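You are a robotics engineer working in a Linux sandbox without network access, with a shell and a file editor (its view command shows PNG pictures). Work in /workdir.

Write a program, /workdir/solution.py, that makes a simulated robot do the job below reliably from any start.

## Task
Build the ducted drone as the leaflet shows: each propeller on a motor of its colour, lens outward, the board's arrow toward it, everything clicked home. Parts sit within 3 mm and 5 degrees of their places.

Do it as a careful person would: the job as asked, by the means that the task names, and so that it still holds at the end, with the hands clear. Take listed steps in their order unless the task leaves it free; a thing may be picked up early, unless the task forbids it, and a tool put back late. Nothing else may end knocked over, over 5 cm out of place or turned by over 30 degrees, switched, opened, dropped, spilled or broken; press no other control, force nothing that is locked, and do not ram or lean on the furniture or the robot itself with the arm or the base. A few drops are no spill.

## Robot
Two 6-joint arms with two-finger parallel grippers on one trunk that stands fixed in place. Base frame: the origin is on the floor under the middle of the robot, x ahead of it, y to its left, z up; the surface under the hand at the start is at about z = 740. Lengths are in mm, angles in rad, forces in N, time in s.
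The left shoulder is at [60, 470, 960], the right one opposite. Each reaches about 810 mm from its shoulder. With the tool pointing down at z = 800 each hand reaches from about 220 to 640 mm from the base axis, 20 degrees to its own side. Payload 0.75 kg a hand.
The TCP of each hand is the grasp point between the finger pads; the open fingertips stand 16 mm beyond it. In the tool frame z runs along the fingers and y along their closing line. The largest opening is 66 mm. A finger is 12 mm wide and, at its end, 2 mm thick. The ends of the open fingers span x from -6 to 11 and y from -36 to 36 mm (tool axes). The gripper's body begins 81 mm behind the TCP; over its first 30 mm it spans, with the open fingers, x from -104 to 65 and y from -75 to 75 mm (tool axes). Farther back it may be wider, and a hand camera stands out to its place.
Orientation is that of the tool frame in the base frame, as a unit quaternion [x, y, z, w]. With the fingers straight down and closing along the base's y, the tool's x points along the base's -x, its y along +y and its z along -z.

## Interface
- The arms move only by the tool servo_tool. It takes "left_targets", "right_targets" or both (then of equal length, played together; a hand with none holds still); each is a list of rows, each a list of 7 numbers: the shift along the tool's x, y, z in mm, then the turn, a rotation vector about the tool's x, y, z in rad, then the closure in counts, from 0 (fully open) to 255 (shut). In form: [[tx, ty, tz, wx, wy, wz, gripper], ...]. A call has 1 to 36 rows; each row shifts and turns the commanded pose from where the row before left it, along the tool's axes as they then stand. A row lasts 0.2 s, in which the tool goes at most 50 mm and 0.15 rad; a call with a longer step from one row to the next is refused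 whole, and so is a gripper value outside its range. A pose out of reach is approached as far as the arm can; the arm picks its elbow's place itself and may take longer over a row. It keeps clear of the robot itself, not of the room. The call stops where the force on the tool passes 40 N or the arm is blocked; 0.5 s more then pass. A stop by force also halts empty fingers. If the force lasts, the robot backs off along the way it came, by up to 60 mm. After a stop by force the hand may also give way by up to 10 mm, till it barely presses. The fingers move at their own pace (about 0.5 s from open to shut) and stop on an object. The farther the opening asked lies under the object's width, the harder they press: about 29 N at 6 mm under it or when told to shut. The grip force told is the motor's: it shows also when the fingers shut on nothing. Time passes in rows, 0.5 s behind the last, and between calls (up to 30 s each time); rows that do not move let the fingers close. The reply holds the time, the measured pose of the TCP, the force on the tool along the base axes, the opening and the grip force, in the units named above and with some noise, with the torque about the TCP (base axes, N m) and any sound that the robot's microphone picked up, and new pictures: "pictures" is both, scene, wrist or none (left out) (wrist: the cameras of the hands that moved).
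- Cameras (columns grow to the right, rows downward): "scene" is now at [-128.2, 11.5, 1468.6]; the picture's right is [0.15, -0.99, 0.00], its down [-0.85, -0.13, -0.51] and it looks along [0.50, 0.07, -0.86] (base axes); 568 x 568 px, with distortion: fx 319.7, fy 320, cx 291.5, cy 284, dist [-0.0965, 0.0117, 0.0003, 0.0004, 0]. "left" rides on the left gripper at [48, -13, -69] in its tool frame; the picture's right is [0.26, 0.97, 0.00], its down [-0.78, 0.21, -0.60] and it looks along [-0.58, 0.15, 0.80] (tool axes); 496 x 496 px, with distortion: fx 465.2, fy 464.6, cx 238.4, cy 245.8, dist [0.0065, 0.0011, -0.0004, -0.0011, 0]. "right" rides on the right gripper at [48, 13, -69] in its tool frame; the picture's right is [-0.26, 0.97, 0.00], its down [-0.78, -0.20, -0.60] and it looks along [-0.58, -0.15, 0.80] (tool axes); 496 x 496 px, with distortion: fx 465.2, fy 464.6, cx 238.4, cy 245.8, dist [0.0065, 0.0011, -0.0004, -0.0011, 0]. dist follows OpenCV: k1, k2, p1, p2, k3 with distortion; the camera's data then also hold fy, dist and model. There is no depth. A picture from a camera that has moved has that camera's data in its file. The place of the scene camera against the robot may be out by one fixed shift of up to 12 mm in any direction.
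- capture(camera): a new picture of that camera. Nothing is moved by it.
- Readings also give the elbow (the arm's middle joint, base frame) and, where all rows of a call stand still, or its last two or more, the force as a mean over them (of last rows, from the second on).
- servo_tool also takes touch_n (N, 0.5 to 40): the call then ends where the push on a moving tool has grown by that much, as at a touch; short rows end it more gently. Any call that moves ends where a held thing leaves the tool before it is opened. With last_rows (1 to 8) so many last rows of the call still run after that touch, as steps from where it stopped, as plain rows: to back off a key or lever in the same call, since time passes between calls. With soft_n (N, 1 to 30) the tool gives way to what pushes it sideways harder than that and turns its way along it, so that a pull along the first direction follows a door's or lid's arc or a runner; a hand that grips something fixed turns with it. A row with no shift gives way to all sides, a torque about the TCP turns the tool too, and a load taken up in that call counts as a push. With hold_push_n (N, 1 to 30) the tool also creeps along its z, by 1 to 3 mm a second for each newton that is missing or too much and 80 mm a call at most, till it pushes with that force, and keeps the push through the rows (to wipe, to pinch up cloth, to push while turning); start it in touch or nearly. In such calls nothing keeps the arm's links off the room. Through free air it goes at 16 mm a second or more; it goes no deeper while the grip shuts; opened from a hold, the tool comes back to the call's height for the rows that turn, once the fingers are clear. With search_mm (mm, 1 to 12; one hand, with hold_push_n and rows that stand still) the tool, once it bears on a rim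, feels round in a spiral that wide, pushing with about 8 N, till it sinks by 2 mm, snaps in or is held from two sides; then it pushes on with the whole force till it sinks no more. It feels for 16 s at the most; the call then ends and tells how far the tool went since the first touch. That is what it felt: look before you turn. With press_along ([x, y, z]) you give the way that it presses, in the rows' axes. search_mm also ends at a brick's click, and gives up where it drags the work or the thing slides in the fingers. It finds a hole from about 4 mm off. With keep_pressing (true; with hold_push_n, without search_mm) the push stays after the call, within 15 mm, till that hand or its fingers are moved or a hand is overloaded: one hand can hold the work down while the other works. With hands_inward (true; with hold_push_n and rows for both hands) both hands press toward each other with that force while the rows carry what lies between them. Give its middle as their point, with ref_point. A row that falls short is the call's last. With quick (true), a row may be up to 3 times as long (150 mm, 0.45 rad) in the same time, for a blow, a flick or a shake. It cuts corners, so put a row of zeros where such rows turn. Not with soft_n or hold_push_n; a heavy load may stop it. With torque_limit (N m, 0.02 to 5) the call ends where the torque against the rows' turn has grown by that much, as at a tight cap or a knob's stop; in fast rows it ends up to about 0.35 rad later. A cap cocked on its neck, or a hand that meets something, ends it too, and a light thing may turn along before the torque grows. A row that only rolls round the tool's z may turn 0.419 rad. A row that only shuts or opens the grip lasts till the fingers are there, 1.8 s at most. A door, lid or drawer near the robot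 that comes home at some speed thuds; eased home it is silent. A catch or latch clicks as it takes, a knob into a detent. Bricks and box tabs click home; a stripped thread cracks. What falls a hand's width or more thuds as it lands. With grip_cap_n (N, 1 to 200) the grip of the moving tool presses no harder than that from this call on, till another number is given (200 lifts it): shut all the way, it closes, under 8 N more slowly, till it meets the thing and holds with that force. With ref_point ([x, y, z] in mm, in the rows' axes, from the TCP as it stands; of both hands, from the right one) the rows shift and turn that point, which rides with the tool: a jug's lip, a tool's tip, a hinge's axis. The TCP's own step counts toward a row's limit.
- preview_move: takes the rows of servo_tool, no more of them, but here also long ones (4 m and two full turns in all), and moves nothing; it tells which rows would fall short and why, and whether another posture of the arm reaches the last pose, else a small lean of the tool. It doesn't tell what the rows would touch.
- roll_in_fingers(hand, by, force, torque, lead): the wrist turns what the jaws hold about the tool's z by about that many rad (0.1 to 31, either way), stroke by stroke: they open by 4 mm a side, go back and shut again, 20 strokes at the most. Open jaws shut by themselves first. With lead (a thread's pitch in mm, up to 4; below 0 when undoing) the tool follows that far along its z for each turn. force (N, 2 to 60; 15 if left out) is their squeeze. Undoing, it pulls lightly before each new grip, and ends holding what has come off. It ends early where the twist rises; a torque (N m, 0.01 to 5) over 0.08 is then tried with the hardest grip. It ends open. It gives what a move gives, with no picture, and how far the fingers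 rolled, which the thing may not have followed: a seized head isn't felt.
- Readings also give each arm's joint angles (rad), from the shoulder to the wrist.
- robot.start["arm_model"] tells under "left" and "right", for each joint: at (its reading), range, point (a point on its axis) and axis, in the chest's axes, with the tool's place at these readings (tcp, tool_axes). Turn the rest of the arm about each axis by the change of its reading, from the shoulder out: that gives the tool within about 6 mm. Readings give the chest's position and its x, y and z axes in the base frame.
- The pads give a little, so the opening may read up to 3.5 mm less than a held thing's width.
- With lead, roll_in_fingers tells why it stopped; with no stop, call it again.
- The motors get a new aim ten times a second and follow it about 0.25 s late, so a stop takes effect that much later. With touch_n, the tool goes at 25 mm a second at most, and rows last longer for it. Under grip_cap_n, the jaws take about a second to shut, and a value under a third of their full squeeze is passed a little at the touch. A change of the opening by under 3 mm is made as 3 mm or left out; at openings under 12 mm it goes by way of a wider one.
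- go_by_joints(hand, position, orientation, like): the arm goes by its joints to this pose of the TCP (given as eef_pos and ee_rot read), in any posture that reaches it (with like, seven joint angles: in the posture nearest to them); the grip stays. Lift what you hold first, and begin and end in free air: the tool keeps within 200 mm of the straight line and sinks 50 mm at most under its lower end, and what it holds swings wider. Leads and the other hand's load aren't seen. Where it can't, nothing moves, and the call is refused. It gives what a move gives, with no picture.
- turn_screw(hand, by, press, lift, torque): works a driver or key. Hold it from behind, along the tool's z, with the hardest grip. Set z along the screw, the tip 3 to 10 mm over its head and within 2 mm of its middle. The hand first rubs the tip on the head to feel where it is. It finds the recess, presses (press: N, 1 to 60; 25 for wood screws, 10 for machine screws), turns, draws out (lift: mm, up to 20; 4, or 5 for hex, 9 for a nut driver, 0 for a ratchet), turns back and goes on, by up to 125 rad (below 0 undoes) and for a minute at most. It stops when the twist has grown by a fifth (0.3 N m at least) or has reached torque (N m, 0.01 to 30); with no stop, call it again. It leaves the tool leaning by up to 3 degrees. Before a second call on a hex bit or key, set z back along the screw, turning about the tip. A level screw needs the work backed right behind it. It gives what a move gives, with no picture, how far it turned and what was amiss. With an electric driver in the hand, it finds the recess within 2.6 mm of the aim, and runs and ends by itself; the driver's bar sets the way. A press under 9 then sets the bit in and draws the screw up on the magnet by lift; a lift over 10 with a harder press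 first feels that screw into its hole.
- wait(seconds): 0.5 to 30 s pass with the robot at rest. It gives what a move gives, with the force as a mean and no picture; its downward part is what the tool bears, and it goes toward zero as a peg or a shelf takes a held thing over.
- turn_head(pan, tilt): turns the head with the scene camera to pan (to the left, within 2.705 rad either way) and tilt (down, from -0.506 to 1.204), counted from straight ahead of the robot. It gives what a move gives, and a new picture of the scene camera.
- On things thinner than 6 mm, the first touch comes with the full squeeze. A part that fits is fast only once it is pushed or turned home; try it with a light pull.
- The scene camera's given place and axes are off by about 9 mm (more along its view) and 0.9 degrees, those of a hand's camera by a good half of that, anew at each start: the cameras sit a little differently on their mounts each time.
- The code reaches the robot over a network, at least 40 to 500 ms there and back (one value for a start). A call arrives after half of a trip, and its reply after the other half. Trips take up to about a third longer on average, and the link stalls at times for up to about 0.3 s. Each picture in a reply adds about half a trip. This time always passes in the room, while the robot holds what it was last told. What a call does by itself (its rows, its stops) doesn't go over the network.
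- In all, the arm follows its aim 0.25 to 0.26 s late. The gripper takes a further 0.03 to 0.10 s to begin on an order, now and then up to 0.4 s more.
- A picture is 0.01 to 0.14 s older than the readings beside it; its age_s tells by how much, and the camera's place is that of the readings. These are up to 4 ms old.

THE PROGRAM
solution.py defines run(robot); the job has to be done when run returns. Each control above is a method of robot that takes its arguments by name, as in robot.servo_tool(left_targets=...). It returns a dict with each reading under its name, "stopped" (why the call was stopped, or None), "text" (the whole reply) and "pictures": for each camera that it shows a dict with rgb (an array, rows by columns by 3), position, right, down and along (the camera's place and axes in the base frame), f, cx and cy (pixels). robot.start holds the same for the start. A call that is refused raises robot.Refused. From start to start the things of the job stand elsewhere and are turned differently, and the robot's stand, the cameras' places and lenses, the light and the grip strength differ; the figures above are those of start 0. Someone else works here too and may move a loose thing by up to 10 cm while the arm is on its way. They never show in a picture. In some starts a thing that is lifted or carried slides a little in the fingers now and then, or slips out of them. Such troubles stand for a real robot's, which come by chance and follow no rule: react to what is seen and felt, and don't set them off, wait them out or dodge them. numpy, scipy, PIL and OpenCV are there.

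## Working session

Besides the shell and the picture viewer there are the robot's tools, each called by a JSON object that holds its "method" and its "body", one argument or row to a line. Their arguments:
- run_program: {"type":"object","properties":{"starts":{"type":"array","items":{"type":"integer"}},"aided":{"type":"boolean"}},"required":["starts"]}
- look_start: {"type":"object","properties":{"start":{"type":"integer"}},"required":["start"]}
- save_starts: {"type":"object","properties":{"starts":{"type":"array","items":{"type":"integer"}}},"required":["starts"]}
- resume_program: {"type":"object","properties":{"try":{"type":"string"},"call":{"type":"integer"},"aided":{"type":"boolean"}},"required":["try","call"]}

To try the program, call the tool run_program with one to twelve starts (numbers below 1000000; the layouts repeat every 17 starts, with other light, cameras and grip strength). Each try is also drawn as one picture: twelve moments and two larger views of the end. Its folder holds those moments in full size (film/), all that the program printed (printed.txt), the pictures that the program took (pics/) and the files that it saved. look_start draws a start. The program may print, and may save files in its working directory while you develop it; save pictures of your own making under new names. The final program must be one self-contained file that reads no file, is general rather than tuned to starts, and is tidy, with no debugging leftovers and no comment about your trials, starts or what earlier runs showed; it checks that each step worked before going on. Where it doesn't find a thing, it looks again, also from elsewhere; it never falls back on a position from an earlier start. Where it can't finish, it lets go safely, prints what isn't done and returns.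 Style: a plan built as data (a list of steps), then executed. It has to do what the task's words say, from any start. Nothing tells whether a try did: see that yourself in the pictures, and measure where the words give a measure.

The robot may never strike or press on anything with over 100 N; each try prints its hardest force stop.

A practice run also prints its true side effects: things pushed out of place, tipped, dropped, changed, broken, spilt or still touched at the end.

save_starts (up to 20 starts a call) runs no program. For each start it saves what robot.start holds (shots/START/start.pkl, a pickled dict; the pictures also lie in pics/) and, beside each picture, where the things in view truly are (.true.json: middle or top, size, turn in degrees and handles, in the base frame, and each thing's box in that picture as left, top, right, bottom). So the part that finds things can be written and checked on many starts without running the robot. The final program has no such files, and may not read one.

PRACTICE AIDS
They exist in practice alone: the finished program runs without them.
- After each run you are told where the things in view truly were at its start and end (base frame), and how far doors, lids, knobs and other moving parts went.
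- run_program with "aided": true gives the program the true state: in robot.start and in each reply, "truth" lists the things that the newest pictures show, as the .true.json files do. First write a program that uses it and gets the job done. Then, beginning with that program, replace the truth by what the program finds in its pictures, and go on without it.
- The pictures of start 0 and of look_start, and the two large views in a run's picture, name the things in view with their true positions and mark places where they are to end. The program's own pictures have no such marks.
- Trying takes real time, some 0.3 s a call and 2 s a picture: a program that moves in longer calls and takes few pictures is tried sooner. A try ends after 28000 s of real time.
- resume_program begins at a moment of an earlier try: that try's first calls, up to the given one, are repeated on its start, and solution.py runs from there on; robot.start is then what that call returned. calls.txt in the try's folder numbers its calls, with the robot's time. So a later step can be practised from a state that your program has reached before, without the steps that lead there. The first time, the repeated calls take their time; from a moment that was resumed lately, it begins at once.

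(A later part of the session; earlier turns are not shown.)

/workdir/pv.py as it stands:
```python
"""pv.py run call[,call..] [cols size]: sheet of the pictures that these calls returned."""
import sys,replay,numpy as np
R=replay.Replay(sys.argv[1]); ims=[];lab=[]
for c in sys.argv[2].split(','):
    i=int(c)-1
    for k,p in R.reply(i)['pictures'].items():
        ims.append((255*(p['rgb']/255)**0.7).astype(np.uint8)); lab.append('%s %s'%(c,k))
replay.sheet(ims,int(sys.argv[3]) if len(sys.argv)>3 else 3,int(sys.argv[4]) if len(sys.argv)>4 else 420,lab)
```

```bash
cd /workdir; wc -l src/*.py; cat src/g_skills.py
```

```text
   114 src/a_geometry.py
   187 src/b_shapes.py
   238 src/c_pictures.py
   123 src/c_s_kinds.py
   406 src/d_robot.py
   317 src/e_world.py
   269 src/f_choosing.py
   353 src/g_skills.py
   174 src/h_job.py
  2181 total
# ====================================================================== skills
# A part's pose on the chassis, the height over it at which the part begins to enter, the turns in degrees in which it
# fits, and whether it has a catch. A part that rests on its catch lies less than LOOSE mm too high.
Seat = namedtuple('Seat', 'pose entry turns clicks')
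LOOSE = 7.0


class Hands:
    """What the two hands can do: look, take, hand over, put down and press in."""

    def __init__(self, robot):
        self.world = World(robot)
        self.chooser = Chooser(self.world)

    def other(self, arm):
        return self.world.left if arm is self.world.right else self.world.right

    # ---- getting about
    @staticmethod
    def home(arm):
        """Where a hand waits, out of the other's way and of the scene camera's view."""
        return pointing_down((290, np.copysign(500, arm.shoulder[1]), 990), 0, 0)

    @staticmethod
    def above(arm, tip, height):
        """The pose straight over this one, as near to a height as the arm can take it; none if it is that high."""
        for rise in np.arange(height - tip[2, 3], 5, -10):
            if arm.allows(arm.solve(raised(tip, rise))):
                return [raised(tip, rise)]
        return []

    def park(self, arm):
        if length((arm.tip - self.home(arm))[:3, 3]) > 60:
            arm.move(*self.above(arm, arm.tip, TABLE + 130), self.home(arm))

    def travel(self, arm, goal, alone=True):
        """Go to a pose over everything on the way, and take a picture there. A load is carried low and slowly."""
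        if alone:
            self.park(self.other(arm))
        if arm.astray:
            note('ASTRAY', arm.side)  # dev
            arm.move(*self.above(arm, arm.tip, TABLE + 90) or [arm.tip], speed=15)
            arm.jump(arm.tip)
        start, load, way = arm.tip, self.world.held(arm), []
        if (np.abs(twist(goal @ inv(start), start[:3, 3])) > (0.2, 0.2, 0.2, 20, 20, 500)).any():
            height = self.chooser.clear_height(load, start, goal) if load else TABLE + 115
            way = self.above(arm, start, height) + self.above(arm, goal, height)
        arm.move(*way, goal, speed=28 if load else 40, still=1, look=True)

    # ---- looking
    def overview(self, pan=0.0):
        """Take a scene picture with the hands out of the way."""
        for arm in self.world.arms:
            self.park(arm)
        self.world.head.look(pan, 0.95)

    def view(self, point, distance=190):
        """Turn the camera of the nearer empty hand on a point, and check what is known against its picture."""
        world = self.world
        for arm in sorted(world.empty_arms(), key=lambda arm: length(point - arm.shoulder)):
            tip = self.chooser.viewpoint(arm, point, distance)
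            if tip is not None:
                arm.ask_gap(66)
                self.travel(arm, tip)
                world.track(arm, arm.fingers, ())
                for thing in world.known():
                    if thing.holder is None and arm.sees(thing.middle, -thing.kind.radius):
                        world.track(arm, thing, [(2, 25)] if thing in world.trays else ())
                return arm
        return None

    def found_by(self, eye, thing, near):
        return eye is not None and self.world.search(eye, thing, self.world.spots(eye, thing, near)[:3])

    def found_from_overview(self, thing):
        """Find a big thing in the scene picture, or a small one by a hand's camera where its colour shows there."""
        world = self.world
        if (thing.kind.blob > 40 or thing is world.chassis) and self.found_by(world.head, thing, thing.last):
            return True
        for spot in world.spots(world.head, thing, thing.last):
            if any(arm.sees(spot, 90) and self.found_by(arm, thing, spot) for arm in world.arms):
                return True
            if self.found_by(self.view(spot), thing, spot):
                return True
        return False

    def locate(self, thing):
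        """Find a thing whose place is not known: in the newest pictures, from the head, then all over the table."""
        eyes = [arm for arm in self.world.arms if arm.sees(thing.last, -200)]
        if thing.guess is not None or any(self.found_by(eye, thing, thing.last) for eye in eyes):
            return
        for pan in 0.0, np.copysign(0.5, thing.last[1]):
            self.overview(pan)
            if self.found_from_overview(thing):
                return
        points = [np.array([x, y, TABLE]) for x in (300, 460, 620) for y in range(-480, 481, 160)]
        for point in [thing.last] + sorted(points, key=lambda point: length(point - thing.last))[:10]:
            if self.found_by(self.view(point, 230), thing, point):
                return
        thing.upset = True
        raise Setback(f'the {thing.name} is nowhere to be seen')

    def see(self, arm, *things):
        """Refine the poses of things from the arm's newest picture; a loose one that does not show is lost."""
        for thing in things:
            if self.world.track(arm, thing) is False:
                if thing.holder is None:
                    thing.lose()
                raise Setback(f'the {thing.name} is not where it was')

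    def align(self, arm, goal, point, slack, things, rounds=3):
        """Correct and look till the hand is at goal(), which follows what is seen."""
        for _ in range(rounds):
            if np.abs(twist(goal() @ inv(arm.tip), point()) / np.diag(slack) ** 0.5).max() < 1:
                return
            arm.trim(goal, point(), slack)
            arm.look()
            self.see(arm, *things)
            note('  align', twist(goal() @ inv(arm.tip), point()) * DEG)  # dev

    # ---- taking and putting down
    def grip(self, arm, thing, grasp):
        """Bring the open fingers round a thing, from above or, if the other hand holds it, head on, and shut them."""
        def tip(distance=0.0):
            goal = thing.pose @ grasp.tip
            return goal @ flat(z=-distance) if thing.holder else raised(goal, distance)

        def check():
            self.see(arm, thing)
            if thing.kind is not CHASSIS and self.world.tell_turn(arm, thing):
                raise Setback(f'the {thing.name} lies another way round')

        thing.tried.append(grasp)
        arm.ask_gap(66)
        self.travel(arm, tip(65), alone=thing.holder is None)
        self.world.track(arm, arm.fingers, ())
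        check()
        arm.move(tip(28), speed=15, still=1, look=True)
        check()
        thing.upset = True
        arm.ask_gap(grasp.gap)
        arm.trim(lambda: tip(28), tip(28)[:3, 3], spread(3, (2, 2, 5)))
        arm.move(tip(2), speed=7, still=1, look=True)
        self.see(arm, thing)
        self.align(arm, tip, lambda: tip()[:3, 3], spread(2.5, 1.5), [thing], 2)
        arm.set_gap(0, look=grasp.skew > 0)
        note('grip', thing.name, 'gap', arm.gap, 'off', twist(inv(tip()) @ arm.tip, np.zeros(3)) * DEG)  # dev
        if not grasp.fits(arm.gap):
            if thing.holder is None:
                thing.lose()
            raise Setback(f'the fingers did not close on the {thing.name} as they should')
        if grasp.skew:
            self.world.allow_move(thing, grasp.skew / 2, 3)
            self.world.track(arm, thing)

    @staticmethod
    def own(arm, thing, grasp):
        """From now on the thing goes with this hand, whose fingers have centred it."""
        aside = (inv(arm.tip) @ thing.pose @ grasp.tip)[1, 3]
        thing.put(arm.tip @ flat(y=-aside) @ inv(arm.tip) @ thing.pose, spread((2, 2, 3), (1, 0.5, 1)), arm)
        arm.grasp = grasp

    def pick(self, arm, thing, grasp):
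        """Grip a thing, lift it and see that it has come along."""
        self.grip(arm, thing, grasp)
        self.own(arm, thing, grasp)
        arm.move(raised(arm.tip, 14), speed=5)
        arm.move(raised(arm.tip, 30), speed=15, still=1, look=True)
        self.see(arm, thing)

    def let_go(self, arm, gap=None):
        """Stop pressing, open the fingers a little and rise."""
        thing = self.world.held(arm)
        arm.relax()
        if thing:
            thing.put(thing.pose, spread(2, 2), source=arm)
        gap, arm.grasp = gap or release_gap(arm.grasp), None
        arm.set_gap(gap)
        arm.move(*self.above(arm, arm.tip, arm.tip[2, 3] + 30) or [arm.tip], speed=10, still=1, look=True)

    def put_down(self, arm, thing, target):
        self.travel(arm, raised(target, 25) @ inv(thing.local))
        self.world.track(arm, thing)
        arm.move(raised(target, -2) @ inv(thing.local), speed=5, trust=0, still=1)
        self.let_go(arm)
        self.see(arm, thing)

    def carry(self, thing, transfer):
        if transfer.arm is None:
            raise Setback(f'no hand can move the {thing.name}')
        self.pick(transfer.arm, thing, transfer.grasp)
        self.put_down(transfer.arm, thing, transfer.target)

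    def set_aside(self, arm):
        """Put down what a hand holds, wherever there is room."""
        thing = self.world.held(arm)
        target = self.chooser.placing(thing, *self.chooser.rest_places(thing)).target
        if target is None:
            raise Setback(f'there is no place to put the {thing.name} down')
        self.put_down(arm, thing, target)

    def withdraw(self, arm, gap):
        """Open the fingers and back them away from the other hand."""
        arm.set_gap(max(gap, arm.gap))
        way = [arm.tip @ flat(z=-distance) for distance in (50, 35, 20)]
        arm.move(next((tip for tip in way if arm.allows(arm.solve(tip))), arm.tip), speed=10)
        self.park(arm)

    def hand_over(self, thing, seats):
        """Pass a part to the other hand, which takes it by one of its proper grasps."""
        giver, taker = thing.holder, self.other(thing.holder)
        _, _, grasp, meeting = self.chooser.meeting(thing, giver, taker, seats)
        if grasp is None:
            self.set_aside(giver)
            raise Setback(f'the hands cannot pass the {thing.name} on')
        note('meeting', describe(meeting))  # dev
        self.travel(giver, meeting @ inv(thing.local))
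        self.see(giver, thing)
        try:
            self.grip(taker, thing, grasp)
        except Setback:
            self.withdraw(taker, grasp.gap)
            raise
        gap, giver.grasp = release_gap(giver.grasp) + 6, None
        self.own(taker, thing, grasp)
        self.withdraw(giver, gap)
        taker.look()
        self.see(taker, thing)

    def slide(self, transfer):
        """Take the chassis by a motor and slide it over the table."""
        arm, grasp, chassis = transfer.arm, transfer.grasp, self.world.chassis
        self.grip(arm, chassis, grasp)
        start, goal = raised(arm.tip, 3), transfer.target @ grasp.tip
        try:
            arm.move(start, raised(goal, start[2, 3] - goal[2, 3]), speed=14, still=1)
        finally:
            end = arm.tip @ inv(grasp.tip)
            doubt = spread((0.1, 0.1, 8), (5, 5, 0.3))
            chassis.put(flat(*end[:2, 3], TABLE, heading(end[:3, 0])), doubt, source=arm)
        self.let_go(arm, grasp.gap)
        self.see(arm, chassis)

    # ---- fitting
    def misfit(self, thing, seat):
        """How a part is turned and shifted from a seat of the chassis, in the seat's axes."""
        return twist(inv(self.world.chassis.pose @ seat.pose) @ thing.pose, np.zeros(3))

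    def nearest(self, thing, seat):
        """The seat, turned the way that the part lies."""
        now = heading((inv(self.world.chassis.pose) @ thing.pose)[:3, 0])
        turn = now if len(seat.turns) > 2 else min(seat.turns, key=lambda turn: abs((turn - now + 180) % 360 - 180))
        return seat._replace(pose=seat.pose @ flat(degrees=turn))

    def lies_in(self, thing, seat, height):
        """Whether a part lies in its seat, at most so high over its place."""
        off = self.misfit(thing, self.nearest(thing, seat))
        straight = length(off[:3]) < np.radians(1.5 + 1.2 * height)
        return thing.holder is None and straight and length(off[3:5]) < 3 and off[5] < height

    def clicked(self, thing):
        """Whether a click was heard, and not undone by a pop, since the work on this part began."""
        return thing.clicks is not None and self.world.clicks > thing.clicks

    def insert(self, arm, thing, seat):
        """Get a held part into its seat. The camera tells distance worst, so further tries aim nearer and farther."""
        chassis = self.world.chassis
        self.travel(arm, chassis.pose @ raised(seat.pose, seat.entry + 28) @ inv(thing.local))
        self.see(arm, thing, chassis)
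        sight = (thing.middle - arm.camera[:3, 3]) @ chassis.pose[:3, :2]
        for shift in 0, 0, 1.7, -1.7, 3.4, -3.4:
            if self.lower(arm, thing, seat._replace(pose=flat(*shift * sight / length(sight)) @ seat.pose)):
                return
            arm.move(raised(arm.tip, seat.entry + 9 - self.misfit(thing, seat)[5]), speed=5)
        self.set_aside(arm)
        raise Setback(f'the {thing.name} does not go into its seat')

    def lower(self, arm, thing, seat):
        """Line a held part up just over its seat and lower it, with a firmer push if it sticks. True if it enters."""
        world, chassis = self.world, self.world.chassis

        def tip(height):
            return chassis.pose @ raised(seat.pose, height) @ inv(thing.local)

        def poised():
            height = np.clip(self.misfit(thing, seat)[5] - seat.entry, 1.5, 8)
            return arm.tip_at(arm.swung(arm.reading_for(tip(seat.entry)), height))

        def look(touching):
            if touching:
                world.allow_move(chassis, 0.3, 0.5)
                arm.allow_flex()
            self.see(arm, thing, chassis)
            note('  went to', 0.0 if touching else seat.entry + 8.0, self.misfit(thing, seat) * DEG, arm.force)  # dev
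            return self.misfit(thing, seat)

        arm.move(poised(), speed=7, still=1, look=True)
        look(False)
        self.align(arm, poised, lambda: thing.pose[:3, 3], spread(1.2, (0.65, 0.65, 1.2)), [thing, chassis])
        drop = self.misfit(thing, seat)[5] - seat.entry + 3
        arm.follow([arm.swung(arm.q, -drop * share) for share in (0.3, 0.6, 0.8, 1)], trust=0, still=1, look=True)
        off = look(True)
        for force in 0, 0, 12, 18:
            at_mouth = off[5] > seat.entry - 2
            if at_mouth and length(off[3:5]) > (1.5 if force else 2.2):
                break
            if at_mouth and force:
                arm.press(thing.middle, force, still=1, look=True)
            else:
                arm.move(tip(off[5] - 5 if at_mouth else -1), speed=3, trust=0, still=1, look=True)
            before, off = off, look(True)
            depth = seat.entry - off[5]
            entered = depth > 1.5 and length(off[3:5]) < min(0.7 * depth, 3)
            at_catch = off[5] < 6.5 and before[5] - off[5] < 1
            if self.clicked(thing) or (entered and (off[5] < 2.5 or at_catch)):
                return True
        return False

    def press(self, arm, point, forces):
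        """Press harder and harder till a click is heard."""
        clicks = arm.clicks
        for force in forces:
            if arm.clicks == clicks and length(arm.force) < 33 and not arm.stopped:
                arm.press(point, force, still=1)
                note('  pressed', force, arm.tip[:3, 3], arm.force, arm.gap)  # dev

    def push_home(self, thing, seat=None):
        """Press a part with the empty fingers: one that lies loose in this seat, or one that is mounted."""
        chassis = self.world.chassis
        _, arm, push, _ = self.chooser.transfer(thing, thing.kind.pushes, [thing.pose])
        if arm is None:
            raise Setback(f'no hand can press on the {thing.name}')

        def tip(height):
            return raised(thing.pose @ push.tip, height)

        arm.ask_gap(66)
        self.travel(arm, tip(45))
        self.see(arm, chassis)
        if seat:
            self.see(arm, thing)
            if not self.lies_in(thing, seat, LOOSE):
                raise Setback(f'the {thing.name} lies beside its seat')
        arm.ask_gap(push.gap)
        arm.move(tip(16), speed=8, still=1)
        arm.trim(lambda: tip(16), tip(16)[:3, 3], spread(2.5, (1.3, 1.3, 5)))
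        arm.move(tip(-2), speed=4, trust=0, still=1)
        self.press(arm, arm.tip[:3, 3], (7,) if seat and not seat.clicks else (11, 17, 23, 29))
        self.let_go(arm, np.clip(push.gap, 20, 58))
        self.world.allow_move(thing, 0.5, 1)
        self.world.allow_move(chassis, 0.5, 1)
```

```bash
cd /workdir; cat src/h_job.py
```

```text
# ====================================================================== the job
class Builder(Hands):
    """The steps of the job. Each can be begun again after a setback."""

    def survey(self):
        """Find the trays, the chassis and as many of the parts as show."""
        world = self.world
        for arm in world.arms:
            world.calibrate(arm)
            arm.jump(self.home(arm))
        self.overview()
        world.measure_edge()
        parts_tray, duct_tray = world.trays
        blue = world.spots(world.head, world.things['duct 1'], duct_tray.last)
        duct_tray.last = np.median(blue or [duct_tray.last], axis=0)
        for thing in duct_tray, world.chassis, parts_tray:
            if not self.found_from_overview(thing):
                self.locate(thing)
        for thing in world.things.values():
            if thing.guess is None:
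                thing.last = (duct_tray if thing.kind is DUCT else parts_tray).middle
                self.found_from_overview(thing)
        world.orient_tray()

    def place_chassis(self):
        """Slide the chassis to where both hands can work on it, if that is worth the while."""
        chassis = self.world.chassis
        self.locate(chassis)
        transfer, gain, blockers, swept = self.chooser.workplace()
        if gain > 15:
            for thing in blockers:
                self.carry(thing, self.chooser.clearing(thing, swept))
            self.slide(transfer)
        chassis.last = chassis.middle

    def seats(self, seat):
        """The poses in which a part may end."""
        return self.world.chassis.pose @ np.array([seat.pose @ flat(degrees=turn) for turn in seat.turns])

    def fetch(self, thing, seat):
        """Get a part into a hand, after moving it or a neighbour to a better place if need be."""
        taking = self.chooser.taking(thing, self.seats(seat))
        note('taking', thing.name, taking.cost, taking.arm and taking.arm.side)  # dev
        if taking.cost > 60:
            first, move = self.chooser.preparation(thing, self.seats(seat))
            note('  prepare', first.name, move.cost, move.arm and describe(move.target))  # dev
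            if move.cost < taking.cost:
                self.carry(first, move)
                taking = self.chooser.taking(thing, self.seats(seat))
        if taking.arm is None:
            self.view(thing.middle, 150)
            thing.lose()
            raise Setback(f'no hand can take the {thing.name}')
        self.pick(taking.arm, thing, taking.grasp)

    def fit(self, name, seat):
        """Take a part, put it into its seat, press it home and check it."""
        world = self.world
        thing, chassis = world.things[name], world.chassis
        for arm in world.arms:
            if world.held(arm) not in (None, thing):
                self.set_aside(arm)
        if chassis.guess is None or length((chassis.middle - chassis.last)[:2]) > 25:
            self.place_chassis()
        self.locate(thing)
        lies_in = self.lies_in(thing, seat, LOOSE)
        if thing.clicks is None or not lies_in:
            thing.clicks = max(world.clicks, world.clicks_due)
        if not lies_in:
            if thing.holder is None:
                self.fetch(thing, seat)
            if thing.holder.grasp not in thing.kind.grasps:
                self.hand_over(thing, self.seats(seat))
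            arm = thing.holder
            target = self.chooser.placing(thing, self.seats(seat)).target
            if target is None:
                self.set_aside(arm)
                raise Setback(f'the hand cannot take the {name} to its seat as it holds it')
            self.insert(arm, thing, seat._replace(pose=inv(chassis.pose) @ target))
            if not self.clicked(thing):
                self.press(arm, thing.middle, (11, 17, 23) if seat.clicks and thing.kind is not DUCT else (7,))
            self.let_go(arm)
        if (seat.clicks or lies_in) and not self.clicked(thing):
            self.push_home(thing, seat)
        self.check(thing, seat)
        for other in world.loosened():
            if seat.clicks and not self.clicked(thing):
                self.push_home(other)
        if seat.clicks and not self.clicked(thing):
            raise Setback(f'the {name} did not click')
        world.mount(thing, self.nearest(thing, seat).pose)

    def check(self, thing, seat):
        """See that a part is in its seat, in the picture taken on letting go or else in a better one."""
        world, height = self.world, 3.5 if seat.clicks else 2
        if self.clicked(thing):
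            thing.put(world.chassis.pose @ self.nearest(thing, seat).pose, spread((1, 1, 4), 1), source=world.chassis)
        for arm in world.arms:
            if (arm.sees(thing.middle, 40) and world.track(arm, world.chassis) and world.track(arm, thing)
                    and self.lies_in(thing, seat, height)):
                note('  checked', self.misfit(thing, self.nearest(thing, seat)) * DEG)  # dev
                return
        world.allow_move(thing, 1, 1)
        self.see(self.view(thing.middle, 150), world.chassis, thing)
        note('  checked again', self.misfit(thing, self.nearest(thing, seat)) * DEG)  # dev
        if not self.lies_in(thing, seat, height):
            raise Setback(f'the {thing.name} is not in its seat')

    def recover(self):
        """After a setback: find out what the hands still hold, and lift them clear."""
        for arm in self.world.arms:
            arm.look()
            thing = self.world.held(arm)
            if thing and not arm.grasp.fits(arm.gap):
                thing.lose()
                thing = arm.grasp = None
            if thing and self.clicked(thing):
                self.let_go(arm)
            if thing is None and arm.closure == 255:
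                arm.relax()
                arm.set_gap(min(arm.gap + 12, 66))
            arm.move(*self.above(arm, arm.tip, TABLE + 70) or [arm.tip], speed=8, still=1, look=True)

    def clear_hands(self):
        """Put down what the hands still hold and take them away from the work."""
        for arm in self.world.arms:
            if self.world.held(arm):
                self.locate(self.world.chassis)
                self.set_aside(arm)
            self.park(arm)

    def attempt(self, title, action, arguments):
        """Carry out a step, beginning it again after each setback, now and then empty-handed. True if it is done."""
        note('STEP', title, 'time %.0f' % (CALLS[-1][2]['time'] if CALLS else 0))  # dev
        for number in range(ATTEMPTS):
            try:
                if number:
                    self.recover()
                if number in (3, 6):
                    self.clear_hands()
                action(self, *arguments)
                return True
            except Exception as trouble:
                note('SETBACK', trouble, '' if isinstance(trouble, Setback) else traceback.format_exc())  # dev
                print(len(CALLS), end=' ')  # dev
                print(f'Setback on the way to {title}: {trouble}')
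        return False


ATTEMPTS = 8
PROPELLER_NAMES = 'pink propeller 1', 'green propeller 1', 'green propeller 2', 'pink propeller 2'
PLAN = [
    ('look over the table', Builder.survey, ()),
    ('slide the chassis within easy reach', Builder.place_chassis, ()),
    ('fit the flight board', Builder.fit, ('flight board', Seat(flat(z=DECK), 11, (0,), False))),
    ('fit the nose camera', Builder.fit, ('nose camera', Seat(flat(NOSE, z=DECK), 5.2, (0,), True))),
    ('fit the canopy', Builder.fit, ('canopy', Seat(flat(z=DECK), 11, ENDS, True))),
    ('fit the antenna', Builder.fit, ('antenna', Seat(flat(TAIL, z=DECK), 9, ROUND, True))),
    *[(f'fit {name}', Builder.fit, (name, Seat(flat(*motor, BELL_TOP), 7, ROUND, True)))
      for name, motor in zip(PROPELLER_NAMES, MOTORS)],
    *[(f'fit duct {n}', Builder.fit, (f'duct {n}', Seat(flat(*motor, DECK), 20, ROUND, True)))
      for n, motor in enumerate(MOTORS, 1)],
    ('fit the battery', Builder.fit, ('battery', Seat(flat(z=POCKET), 7.2, ENDS, True))),
]


def run(robot):
    """Carry out the plan step by step, as far as it goes, and tell what is left undone."""
    builder, steps = Builder(robot), list(PLAN)
    OPT['b'] = builder  # dev
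    while steps and builder.attempt(*steps[0]):
        steps.pop(0)
    builder.attempt('clear the hands', Builder.clear_hands, ())
    print('Not done: ' + '; '.join(title for title, _, _ in steps) if steps else 'The drone is built.')
```

```bash
cd /workdir; awk '$1>=226 && $1<=262' runs/028_start105/notes.txt | cut -c1-220 | head -120; cat calls.py | head -30
```

```text
226    trim [ 0.08  0.16 -0.1   0.88 -1.08  0.09] way [ 0  0  0  1 -1  0] ask [ 0.   0.   0.   1.6 -5.7  0. ] got [-0.2 -0.  -0.6  5.6 -8.6 -0. ]
227    trim [ 0.39  0.64 -0.02 -0.97  0.35  0.13] way [ 0  0  0  1 -1  0] ask [ 0.   0.   0.  -3.9  0.  -9.6] got [  0.1   0.4   1.6  -3.8  -1.6 -11.1]
228    track left duct 2 share 0.75 hits 102 odd 0.8 blur 0/0 [-0.35  0.02  0.06 -0.02  0.06 -0.26] (319.3 -48.2 773.7) yaw -55.1 tilt 1.7
228    track left chassis share 0.78 hits 134 odd 0.2 blur 0/0 [-0.14 -0.07 -0.02  0.05  0.01 -0.01] (378.8 5.1 740.5) yaw -85.8 tilt 0.2
228   align [ 0.54  0.51 -0.71 -0.12  0.01  0.09]
229    track left duct 2 share 0.74 hits 98 odd 0.7 blur 0/0 [-0.28  0.04  0.07 -0.08  0.05 -0.26] (317.8 -44.8 765.3) yaw -55.1 tilt 0.6
229    track left chassis share 0.78 hits 98 odd 0.3 blur 7/1 [-0.21  0.04 -0.05  0.15 -0.17  0.18] (378.9 5.2 740.2) yaw -85.7 tilt 0.3
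229   went to 0.00 [ 0.27 -0.24  0.63 -1.58  0.23 17.92] [-1.   1.2  1.9]
230    track left duct 2 share 0.53 hits 49 odd 1.4 blur 0/0 [-0.17  0.24  0.18 -0.06 -0.11 -0.01] (317.1 -45.3 750.1) yaw -55.7 tilt 0.3
230    track left duct 2 share 0.57 hits 59 odd 0.7 blur 13/1 [-1.88  0.07 -0.01  0.    0.27 -0.13] (317.3 -45.8 750.4) yaw -55.6 tilt 1.8
230    track left duct 2 share 0.75 hits 95 odd 2.4 blur 48/9 [-2.44 -3.09 -1.66  1.12 -1.46  3.36] (317.8 -46.4 746.5) yaw -56.0 tilt 4.2
230    track left chassis share 0.78 hits 82 odd 2.9 blur 8/1 [ 0.25 -0.09  0.32 -0.11  2.08  0.73] (379.4 3.2 741.1) yaw -86.1 tilt 0.2
230   went to 0.00 [-0.02  0.03  0.36 -3.16  0.1   2.12] [-4.1  7.4  7.4]
231    track left duct 2 share 0.47 hits 44 odd 4.7 blur 0/0 [-0.43 -0.06  0.    0.12 -0.15 -0.44] (317.3 -46.1 749.3) yaw -55.7 tilt 0.5
231    track left duct 2 share 0.69 hits 84 odd 3.3 blur 12/3 [-2.29 -1.   -0.3   0.62  0.07 -1.78] (317.5 -45.8 750.5) yaw -55.9 tilt 2.6
231    track left duct 2 share 0.76 hits 93 odd 2.3 blur 45/21 [-2.76 -2.81 -1.37  1.42 -1.89  2.88] (318.1 -46.8 745.5) yaw -56.0 tilt 4.3
231    track left chassis share 0.77 hits 83 odd 2.0 blur 8/1 [ 0.19  0.23 -0.21 -0.38  1.34  0.48] (379.0 3.5 740.9) yaw -85.6 tilt 0.1
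231   went to 0.00 [-1.68 -1.98 -0.21 -2.71  0.3   2.66] [-7.  13.1  7.3]
232   pressed 7 [275.2  -47.86 759.27] [ 1.9 -5.3 12.9] 3.20
237    track right chassis share 0.87 hits 1003 odd 4.1 blur 6/3 [-0.05  0.68 -1.02  0.86  0.77 -0.61] (378.4 5.3 741.4) yaw -84.4 tilt 0.1
237    track right duct 2 share 0.91 hits 281 odd 10.2 blur 10/3 [-1.63 -4.72 -3.06  2.76 -0.78 -0.91] (315.5 -43.4 748.7) yaw -55.9 tilt 7.1
237 SETBACK the duct 2 lies beside its seat 
241 taking duct 2 0.17 right
242    track right right fingers share 0.80 hits 152 odd 0.5 blur 0/0 [ 0.08  0.01  0.23 -0.01 -0.03  0.1 ] (276.7 -24.2 822.3) yaw -116.0 tilt 173.6
242    track right duct 2 share 0.96 hits 278 odd 0.8 blur 4/1 [-0.1  -0.35 -0.42  0.04  0.09 -0.02] (315.5 -43.4 748.7) yaw -55.8 tilt 7.3
243    track right duct 2 share 0.93 hits 263 odd 1.1 blur 3/1 [-0.26 -0.31 -0.31  0.1   0.13 -0.14] (315.5 -43.3 748.8) yaw -55.7 tilt 7.4
244    track right duct 2 share 0.86 hits 209 odd 2.8 blur 4/1 [-0.54 -0.42 -0.17 -0.2   0.07  0.15] (315.8 -43.4 748.6) yaw -55.8 tilt 7.6
245    trim [ 0.15 -0.31 -0.06 -0.01  0.57 -2.  ] way [ 0  1  1 -1 -1  1] ask [ 0.   3.8  0.   0.  -6.   1.6] got [  0.2   3.    0.3  -0.  -10.    1.7]
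246    track right duct 2 share 0.86 hits 208 odd 2.2 blur 0/0 [-0.38 -0.33 -0.24 -0.04 -0.13  0.02] (315.6 -43.5 748.5) yaw -55.8 tilt 7.6
246   align [-0.24 -0.32 -0.05 -0.29 -0.81 -0.19]
247 grip duct 2 gap 1.60 off [-0.28 -0.1  -0.06 -0.92 -0.06  0.18]
249    track right duct 2 share 0.73 hits 146 odd 3.7 blur 6/3 [-1.02  1.05  0.27  0.74 -0.52 -0.6 ] (313.3 -45.9 785.5) yaw -55.6 tilt 6.5
250    track right duct 2 share 0.72 hits 147 odd 0.3 blur 0/0 [-0.02 -0.11 -0.17  0.04 -0.08 -0.03] (317.4 -47.8 793.6) yaw -55.0 tilt 0.3
250    track right duct 2 share 0.74 hits 150 odd 0.1 blur 9/5 [-0.01 -0.14 -0.24  0.03 -0.06 -0.11] (317.4 -47.9 793.7) yaw -55.0 tilt 0.4
250    track right chassis share 0.02 hits 23 odd 0.7 blur 4/1 [ 0.02 -0.09  0.17 -0.05 -0.76 -0.27] (378.3 4.2 740.2) yaw -85.4 tilt 0.1
250    track right chassis share 0.04 hits 14 odd 30.9 blur 16/15 [-0.33  2.64 -3.98 -7.83 13.58  7.3 ] (394.6 11.6 742.6) yaw -80.4 tilt 0.3
250    track right chassis share 0.24 hits 36 odd 10.5 blur 57/77 [ -0.24   4.41  -6.21 -21.77  26.36  18.35] (416.0 15.5 741.4) yaw -77.5 tilt 0.1
250 SETBACK the chassis is not where it was 
257 TEXT heard: thud
257    track left left fingers share 0.54 hits 112 odd 0.3 blur 0/0 [-0.19 -0.03  0.15  0.02  0.01 -0.03] (253.5 78.5 833.5) yaw 44.8 tilt 168.0
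258    track left left fingers share 0.53 hits 110 odd 0.3 blur 0/0 [-0.18 -0.01  0.15  0.01  0.01 -0.03] (256.2 48.6 833.5) yaw 44.8 tilt 168.0
259    track left left fingers share 0.67 hits 139 odd 0.3 blur 0/0 [-0.19 -0.02  0.15  0.02  0.   -0.02] (254.0 139.8 834.3) yaw 45.1 tilt 168.1
260    track left left fingers share 0.72 hits 149 odd 0.3 blur 0/0 [-0.13 -0.03  0.14  0.04 -0.   -0.03] (252.6 -31.2 823.2) yaw 59.8 tilt 179.9
261    track left left fingers share 0.53 hits 110 odd 0.3 blur 0/0 [-0.18 -0.01  0.15  0.01 -0.   -0.03] (256.3 14.4 833.0) yaw 45.0 tilt 168.3
262    track left left fingers share 0.49 hits 101 odd 0.2 blur 0/0 [-0.13  0.03  0.1   0.    0.02  0.  ] (256.3 -8.9 833.8) yaw 44.9 tilt 168.1
"""calls.py run from to: short listing of calls"""
import replay,sys,numpy as np
from scipy.spatial.transform import Rotation as Ro
np.set_printoptions(precision=2,suppress=True,linewidth=200)
import pickle
D=pickle.load(open('runs/%s/log.pkl'%sys.argv[1],'rb'))['calls']
for i in range(int(sys.argv[2]),int(sys.argv[3])+1):
    n,k,r=D[i-1]
    if isinstance(r,str): print(i,n,r); continue
    s='left' if 'left_targets' in k else 'right' if 'right_targets' in k else k.get('hand')
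    if not s: print(i,n,k); continue
    rows=np.array(k.get(s+'_targets',[[0]*7])); z=Ro.from_quat(r[s+'_ee_rot']).as_matrix()[:,2]
    print(i,s[0],len(rows),'g',int(rows[-1,6]),r[s+'_eef_pos'],'dir %.0f/%.0f'%(np.degrees(np.arctan2(z[1],z[0])),np.degrees(np.arccos(-z[2]))),'q',np.array(r[s+'_joint angles'])[[0,1,3,4,5,6]],'F',r[s+'_ft_force'],r[s+'_grip_width'],r['stopped'] or '')
    if len(sys.argv)>4: print('    ',[l for l in r['text'].splitlines() if not l.startswith(('time','left_','right_','chest','head'))])
```

View /workdir/v/m.png

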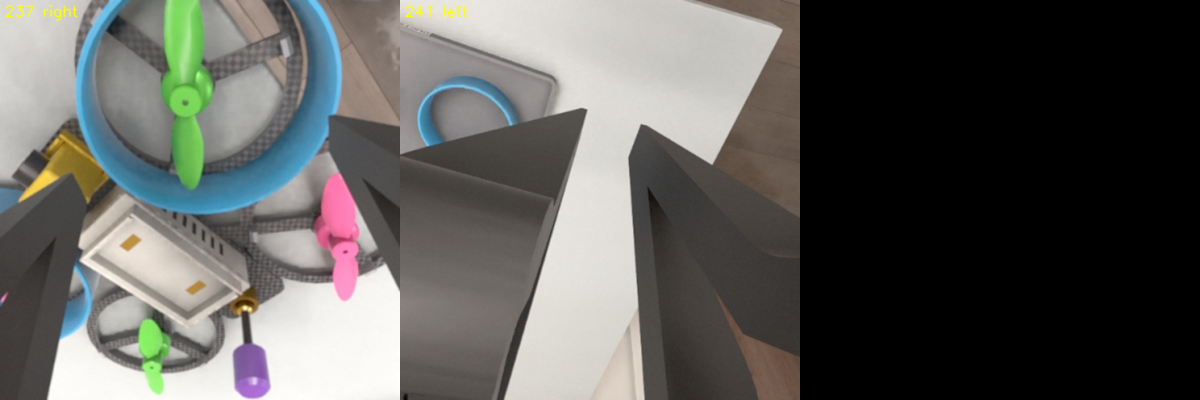

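```bash
cd /workdir; python calls.py 028_start105 226 258 x | cut -c1-260; ls runs/028_start105 runs/028_start105/pics | head -30; python pv.py 028_start105 229,230,231,233,246,249,250 4 400
```

```text
226 l 3 g 255 [274.1, -59.9, 804.6] dir -116/2 q [ 1.18  0.94  0.91  0.03  1.26 -0.32] F [0.2, -1.3, 1.8] 2.6 
     ["left joints allow a turn about the tool's z of: [2.618, -3.316]"]
227 l 3 g 255 [273.4, -59.9, 803.9] dir -119/2 q [ 1.18  0.94  0.91  0.04  1.26 -0.3 ] F [-0.1, -0.8, 0.7] 2.6 
     ["left joints allow a turn about the tool's z of: [2.618, -3.316]"]
228 l 1 g 255 [273.4, -59.8, 803.7] dir -119/2 q [ 1.18  0.94  0.91  0.04  1.26 -0.3 ] F [-0.7, 0.2, 0.6] 2.6 
     ["left joints allow a turn about the tool's z of: [2.618, -3.316]"]
229 l 5 g 255 [272.2, -56.9, 795.3] dir -142/2 q [ 1.18  0.96  0.91  0.04  1.26 -0.3 ] F [-1.0, 1.2, 1.9] 2.6 
     ["left joints allow a turn about the tool's z of: [2.618, -3.316]"]
230 l 11 g 255 [271.8, -57.1, 780.2] dir -156/2 q [ 1.18  0.99  0.9   0.04  1.25 -0.32] F [-4.1, 7.4, 7.4] 2.6 
     ["left joints allow a turn about the tool's z of: [2.618, -3.316]"]
231 l 5 g 255 [272.3, -59.5, 779.6] dir -159/2 q [ 1.18  1.    0.88  0.04  1.26 -0.32] F [-7.0, 13.1, 7.3] 2.6 
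     ["left joints allow a turn about the tool's z of: [2.618, -3.316]"]
232 l 5 g 255 [271.2, -58.2, 776.6] dir -164/2 q [ 1.18  1.    0.89  0.04  1.25 -0.32] F [1.9, -5.3, 12.9] 3.2 
     ["left joints allow a turn about the tool's z of: [2.618, -3.316]"]
233 l 1 g 255 [272.0, -58.3, 777.8] dir -162/2 q [ 1.18  1.    0.89  0.04  1.25 -0.32] F [1.2, -2.0, 3.6] 2.9 
     ["left joints allow a turn about the tool's z of: [2.618, -3.316]"]
234 l 3 g 201 [272.0, -58.2, 777.9] dir -162/2 q [ 1.18  1.    0.89  0.04  1.25 -0.32] F [1.7, -3.4, -1.0] 13.8 
     ["left joints allow a turn about the tool's z of: [2.618, -3.316]"]
235 l 7 g 201 [271.3, -57.3, 806.7] dir -163/2 q [ 1.18  0.95  0.88  0.04  1.31 -0.32] F [0.0, -0.2, -3.6] 13.8 
     ["left joints allow a turn about the tool's z of: [2.618, -3.316]"]
236 l 25 g 201 [299.0, 498.0, 1010.2] dir 20/1 q [-0.11 -0.39  2.13 -0.01  1.38 -0.12] F [-4.1, -0.9, -2.1] 13.8 
     ["left joints allow a turn about the tool's z of: [2.793, -3.142]"]
237 r 22 g 0 [318.4, -49.6, 822.2] dir -127/4 q [ 1.02  0.7   1.32  0.01  1.2  -0.06] F [1.2, 1.7, 2.5] 65.9 
     ["right joints allow a turn about the tool's z of: [2.967, -2.967]"]
238 r 1 g 0 [317.8, -50.0, 821.1] dir -127/4 q [ 1.02  0.7   1.32  0.01  1.2  -0.06] F [0.9, 1.1, 3.0] 65.9 
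     ["right joints allow a turn about the tool's z of: [2.967, -2.967]"]
239 r 4 g 0 [317.1, -50.1, 825.3] dir -129/5 q [ 1.02  0.69  1.32  0.01  1.21 -0.06] F [0.3, 1.1, -3.5] 65.9 
     ["right joints allow a turn about the tool's z of: [2.967, -2.967]"]
240 l 1 g 201 [300.4, 499.3, 1011.5] dir 22/1 q [-0.12 -0.39  2.12 -0.01  1.39 -0.12] F [-2.2, -0.5, -1.7] 13.8 
     ["left joints allow a turn about the tool's z of: [2.793, -3.142]"]
241 l 3 g 201 [300.4, 499.3, 1011.5] dir 22/1 q [-0.12 -0.39  2.12 -0.01  1.39 -0.12] F [2.4, -0.3, 2.7] 13.8 
     ["left joints allow a turn about the tool's z of: [2.793, -3.142]"]
242 r 11 g 0 [277.7, -31.0, 838.4] dir -70/7 q [ 1.14  0.67  1.32 -0.09  1.23  0.09] F [1.4, 1.9, 2.6] 65.9 
     ["right joints allow a turn about the tool's z of: [2.967, -3.142]"]
243 r 6 g 0 [278.0, -31.7, 801.0] dir -68/7 q [ 1.15  0.73  1.35 -0.1   1.16  0.11] F [-0.2, 1.1, 4.0] 65.9 
     ["right joints allow a turn about the tool's z of: [2.793, -3.142]"]
244 r 8 g 185 [278.5, -31.9, 775.7] dir -65/7 q [ 1.15  0.78  1.36 -0.11  1.1   0.12] F [0.0, -0.4, 3.4] 18.6 
     ["right joints allow a turn about the tool's z of: [2.793, -3.142]"]
245 r 3 g 185 [278.9, -30.6, 773.9] dir -64/7 q [ 1.15  0.78  1.36 -0.11  1.09  0.12] F [0.4, -1.4, 2.2] 18.6 
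     ["right joints allow a turn about the tool's z of: [2.793, -3.142]"]
246 r 1 g 185 [278.8, -30.7, 773.7] dir -64/7 q [ 1.15  0.78  1.36 -0.11  1.09  0.12] F [0.5, -0.7, 2.1] 18.6 
     ["right joints allow a turn about the tool's z of: [2.793, -3.142]"]
247 r 3 g 255 [279.0, -30.7, 773.2] dir -63/7 q [ 1.15  0.78  1.36 -0.11  1.09  0.13] F [0.9, 2.0, 4.5] 1.6 
     ["right joints allow a turn about the tool's z of: [2.793, -3.142]"]
248 r 6 g 255 [278.6, -31.2, 783.3] dir -64/7 q [ 1.15  0.76  1.36 -0.11  1.11  0.12] F [2.2, 4.2, -6.0] 1.6 
     ["right joints allow a turn about the tool's z of: [2.793, -3.142]"]
249 r 6 g 255 [277.6, -32.8, 809.8] dir -66/8 q [ 1.15  0.71  1.35 -0.1   1.17  0.12] F [-0.2, -1.4, -7.6] 1.6 
     ["right joints allow a turn about the tool's z of: [2.793, -3.142]"]
250 r 4 g 255 [283.2, -36.2, 822.9] dir -131/3 q [1.09 0.67 1.38 0.01 1.16 0.  ] F [5.2, 10.4, -3.6] 1.6 
     ["right joints allow a turn about the tool's z of: [2.967, -2.967]"]
251 r 1 g 255 [283.8, -36.2, 826.4] dir -133/3 q [1.09 0.66 1.38 0.02 1.15 0.  ] F [1.2, 2.5, -4.5] 1.6 
     ["right joints allow a turn about the tool's z of: [2.967, -2.967]"]
252 r 3 g 255 [283.2, -36.8, 827.0] dir -133/3 q [1.09 0.66 1.38 0.02 1.16 0.  ] F [-3.0, -3.9, -3.5] 1.6 
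     ["right joints allow a turn about the tool's z of: [2.967, -2.967]"]
253 l 1 g 201 [300.1, 499.3, 1010.9] dir 20/1 q [-0.12 -0.39  2.13 -0.01  1.38 -0.12] F [0.6, -0.3, -0.4] 13.8 
     ["left joints allow a turn about the tool's z of: [2.793, -3.142]"]
254 l 3 g 201 [300.1, 499.3, 1011.0] dir 20/1 q [-0.12 -0.39  2.13 -0.01  1.38 -0.12] F [0.8, 0.2, 0.4] 13.8 
     ["left joints allow a turn about the tool's z of: [2.793, -3.142]"]
255 r 21 g 255 [283.8, -497.3, 1004.1] dir 132/2 q [-0.14 -0.4   2.16  0.03  1.42 -0.12] F [-5.6, 1.3, -5.2] 1.6 
     ["right joints allow a turn about the tool's z of: [3.142, -2.793]"]
256 capture {'camera': 'scene'}
257 l 29 g 0 [244.5, 68.8, 849.0] dir 41/12 q [ 1.22  0.5   1.6  -0.21  1.13 -1.04] F [1.0, -1.1, 2.4] 65.9 
     ["left joints allow a turn about the tool's z of: [1.92, -4.014]", 'heard: thud']
258 l 11 g 0 [246.9, 38.8, 848.9] dir 41/12 q [ 1.24  0.58  1.45 -0.2   1.2  -1.04] F [0.4, -1.3, 1.9] 65.9 
     ["left joints allow a turn about the tool's z of: [1.92, -4.014]"]
runs/028_start105:
calls.txt
film
film.png
log.pkl
notes.txt
pics
printed.txt
solution.py

runs/028_start105/pics:
000_left.json
000_left.png
000_right.json
000_right.png
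000_scene.json
000_scene.png
004_scene.json
004_scene.png
005_right.json
005_right.png
007_right.json
007_right.png
009_right.json
009_right.png
011_right.json
011_right.png
013_right.json
013_right.png
014_right.json
```

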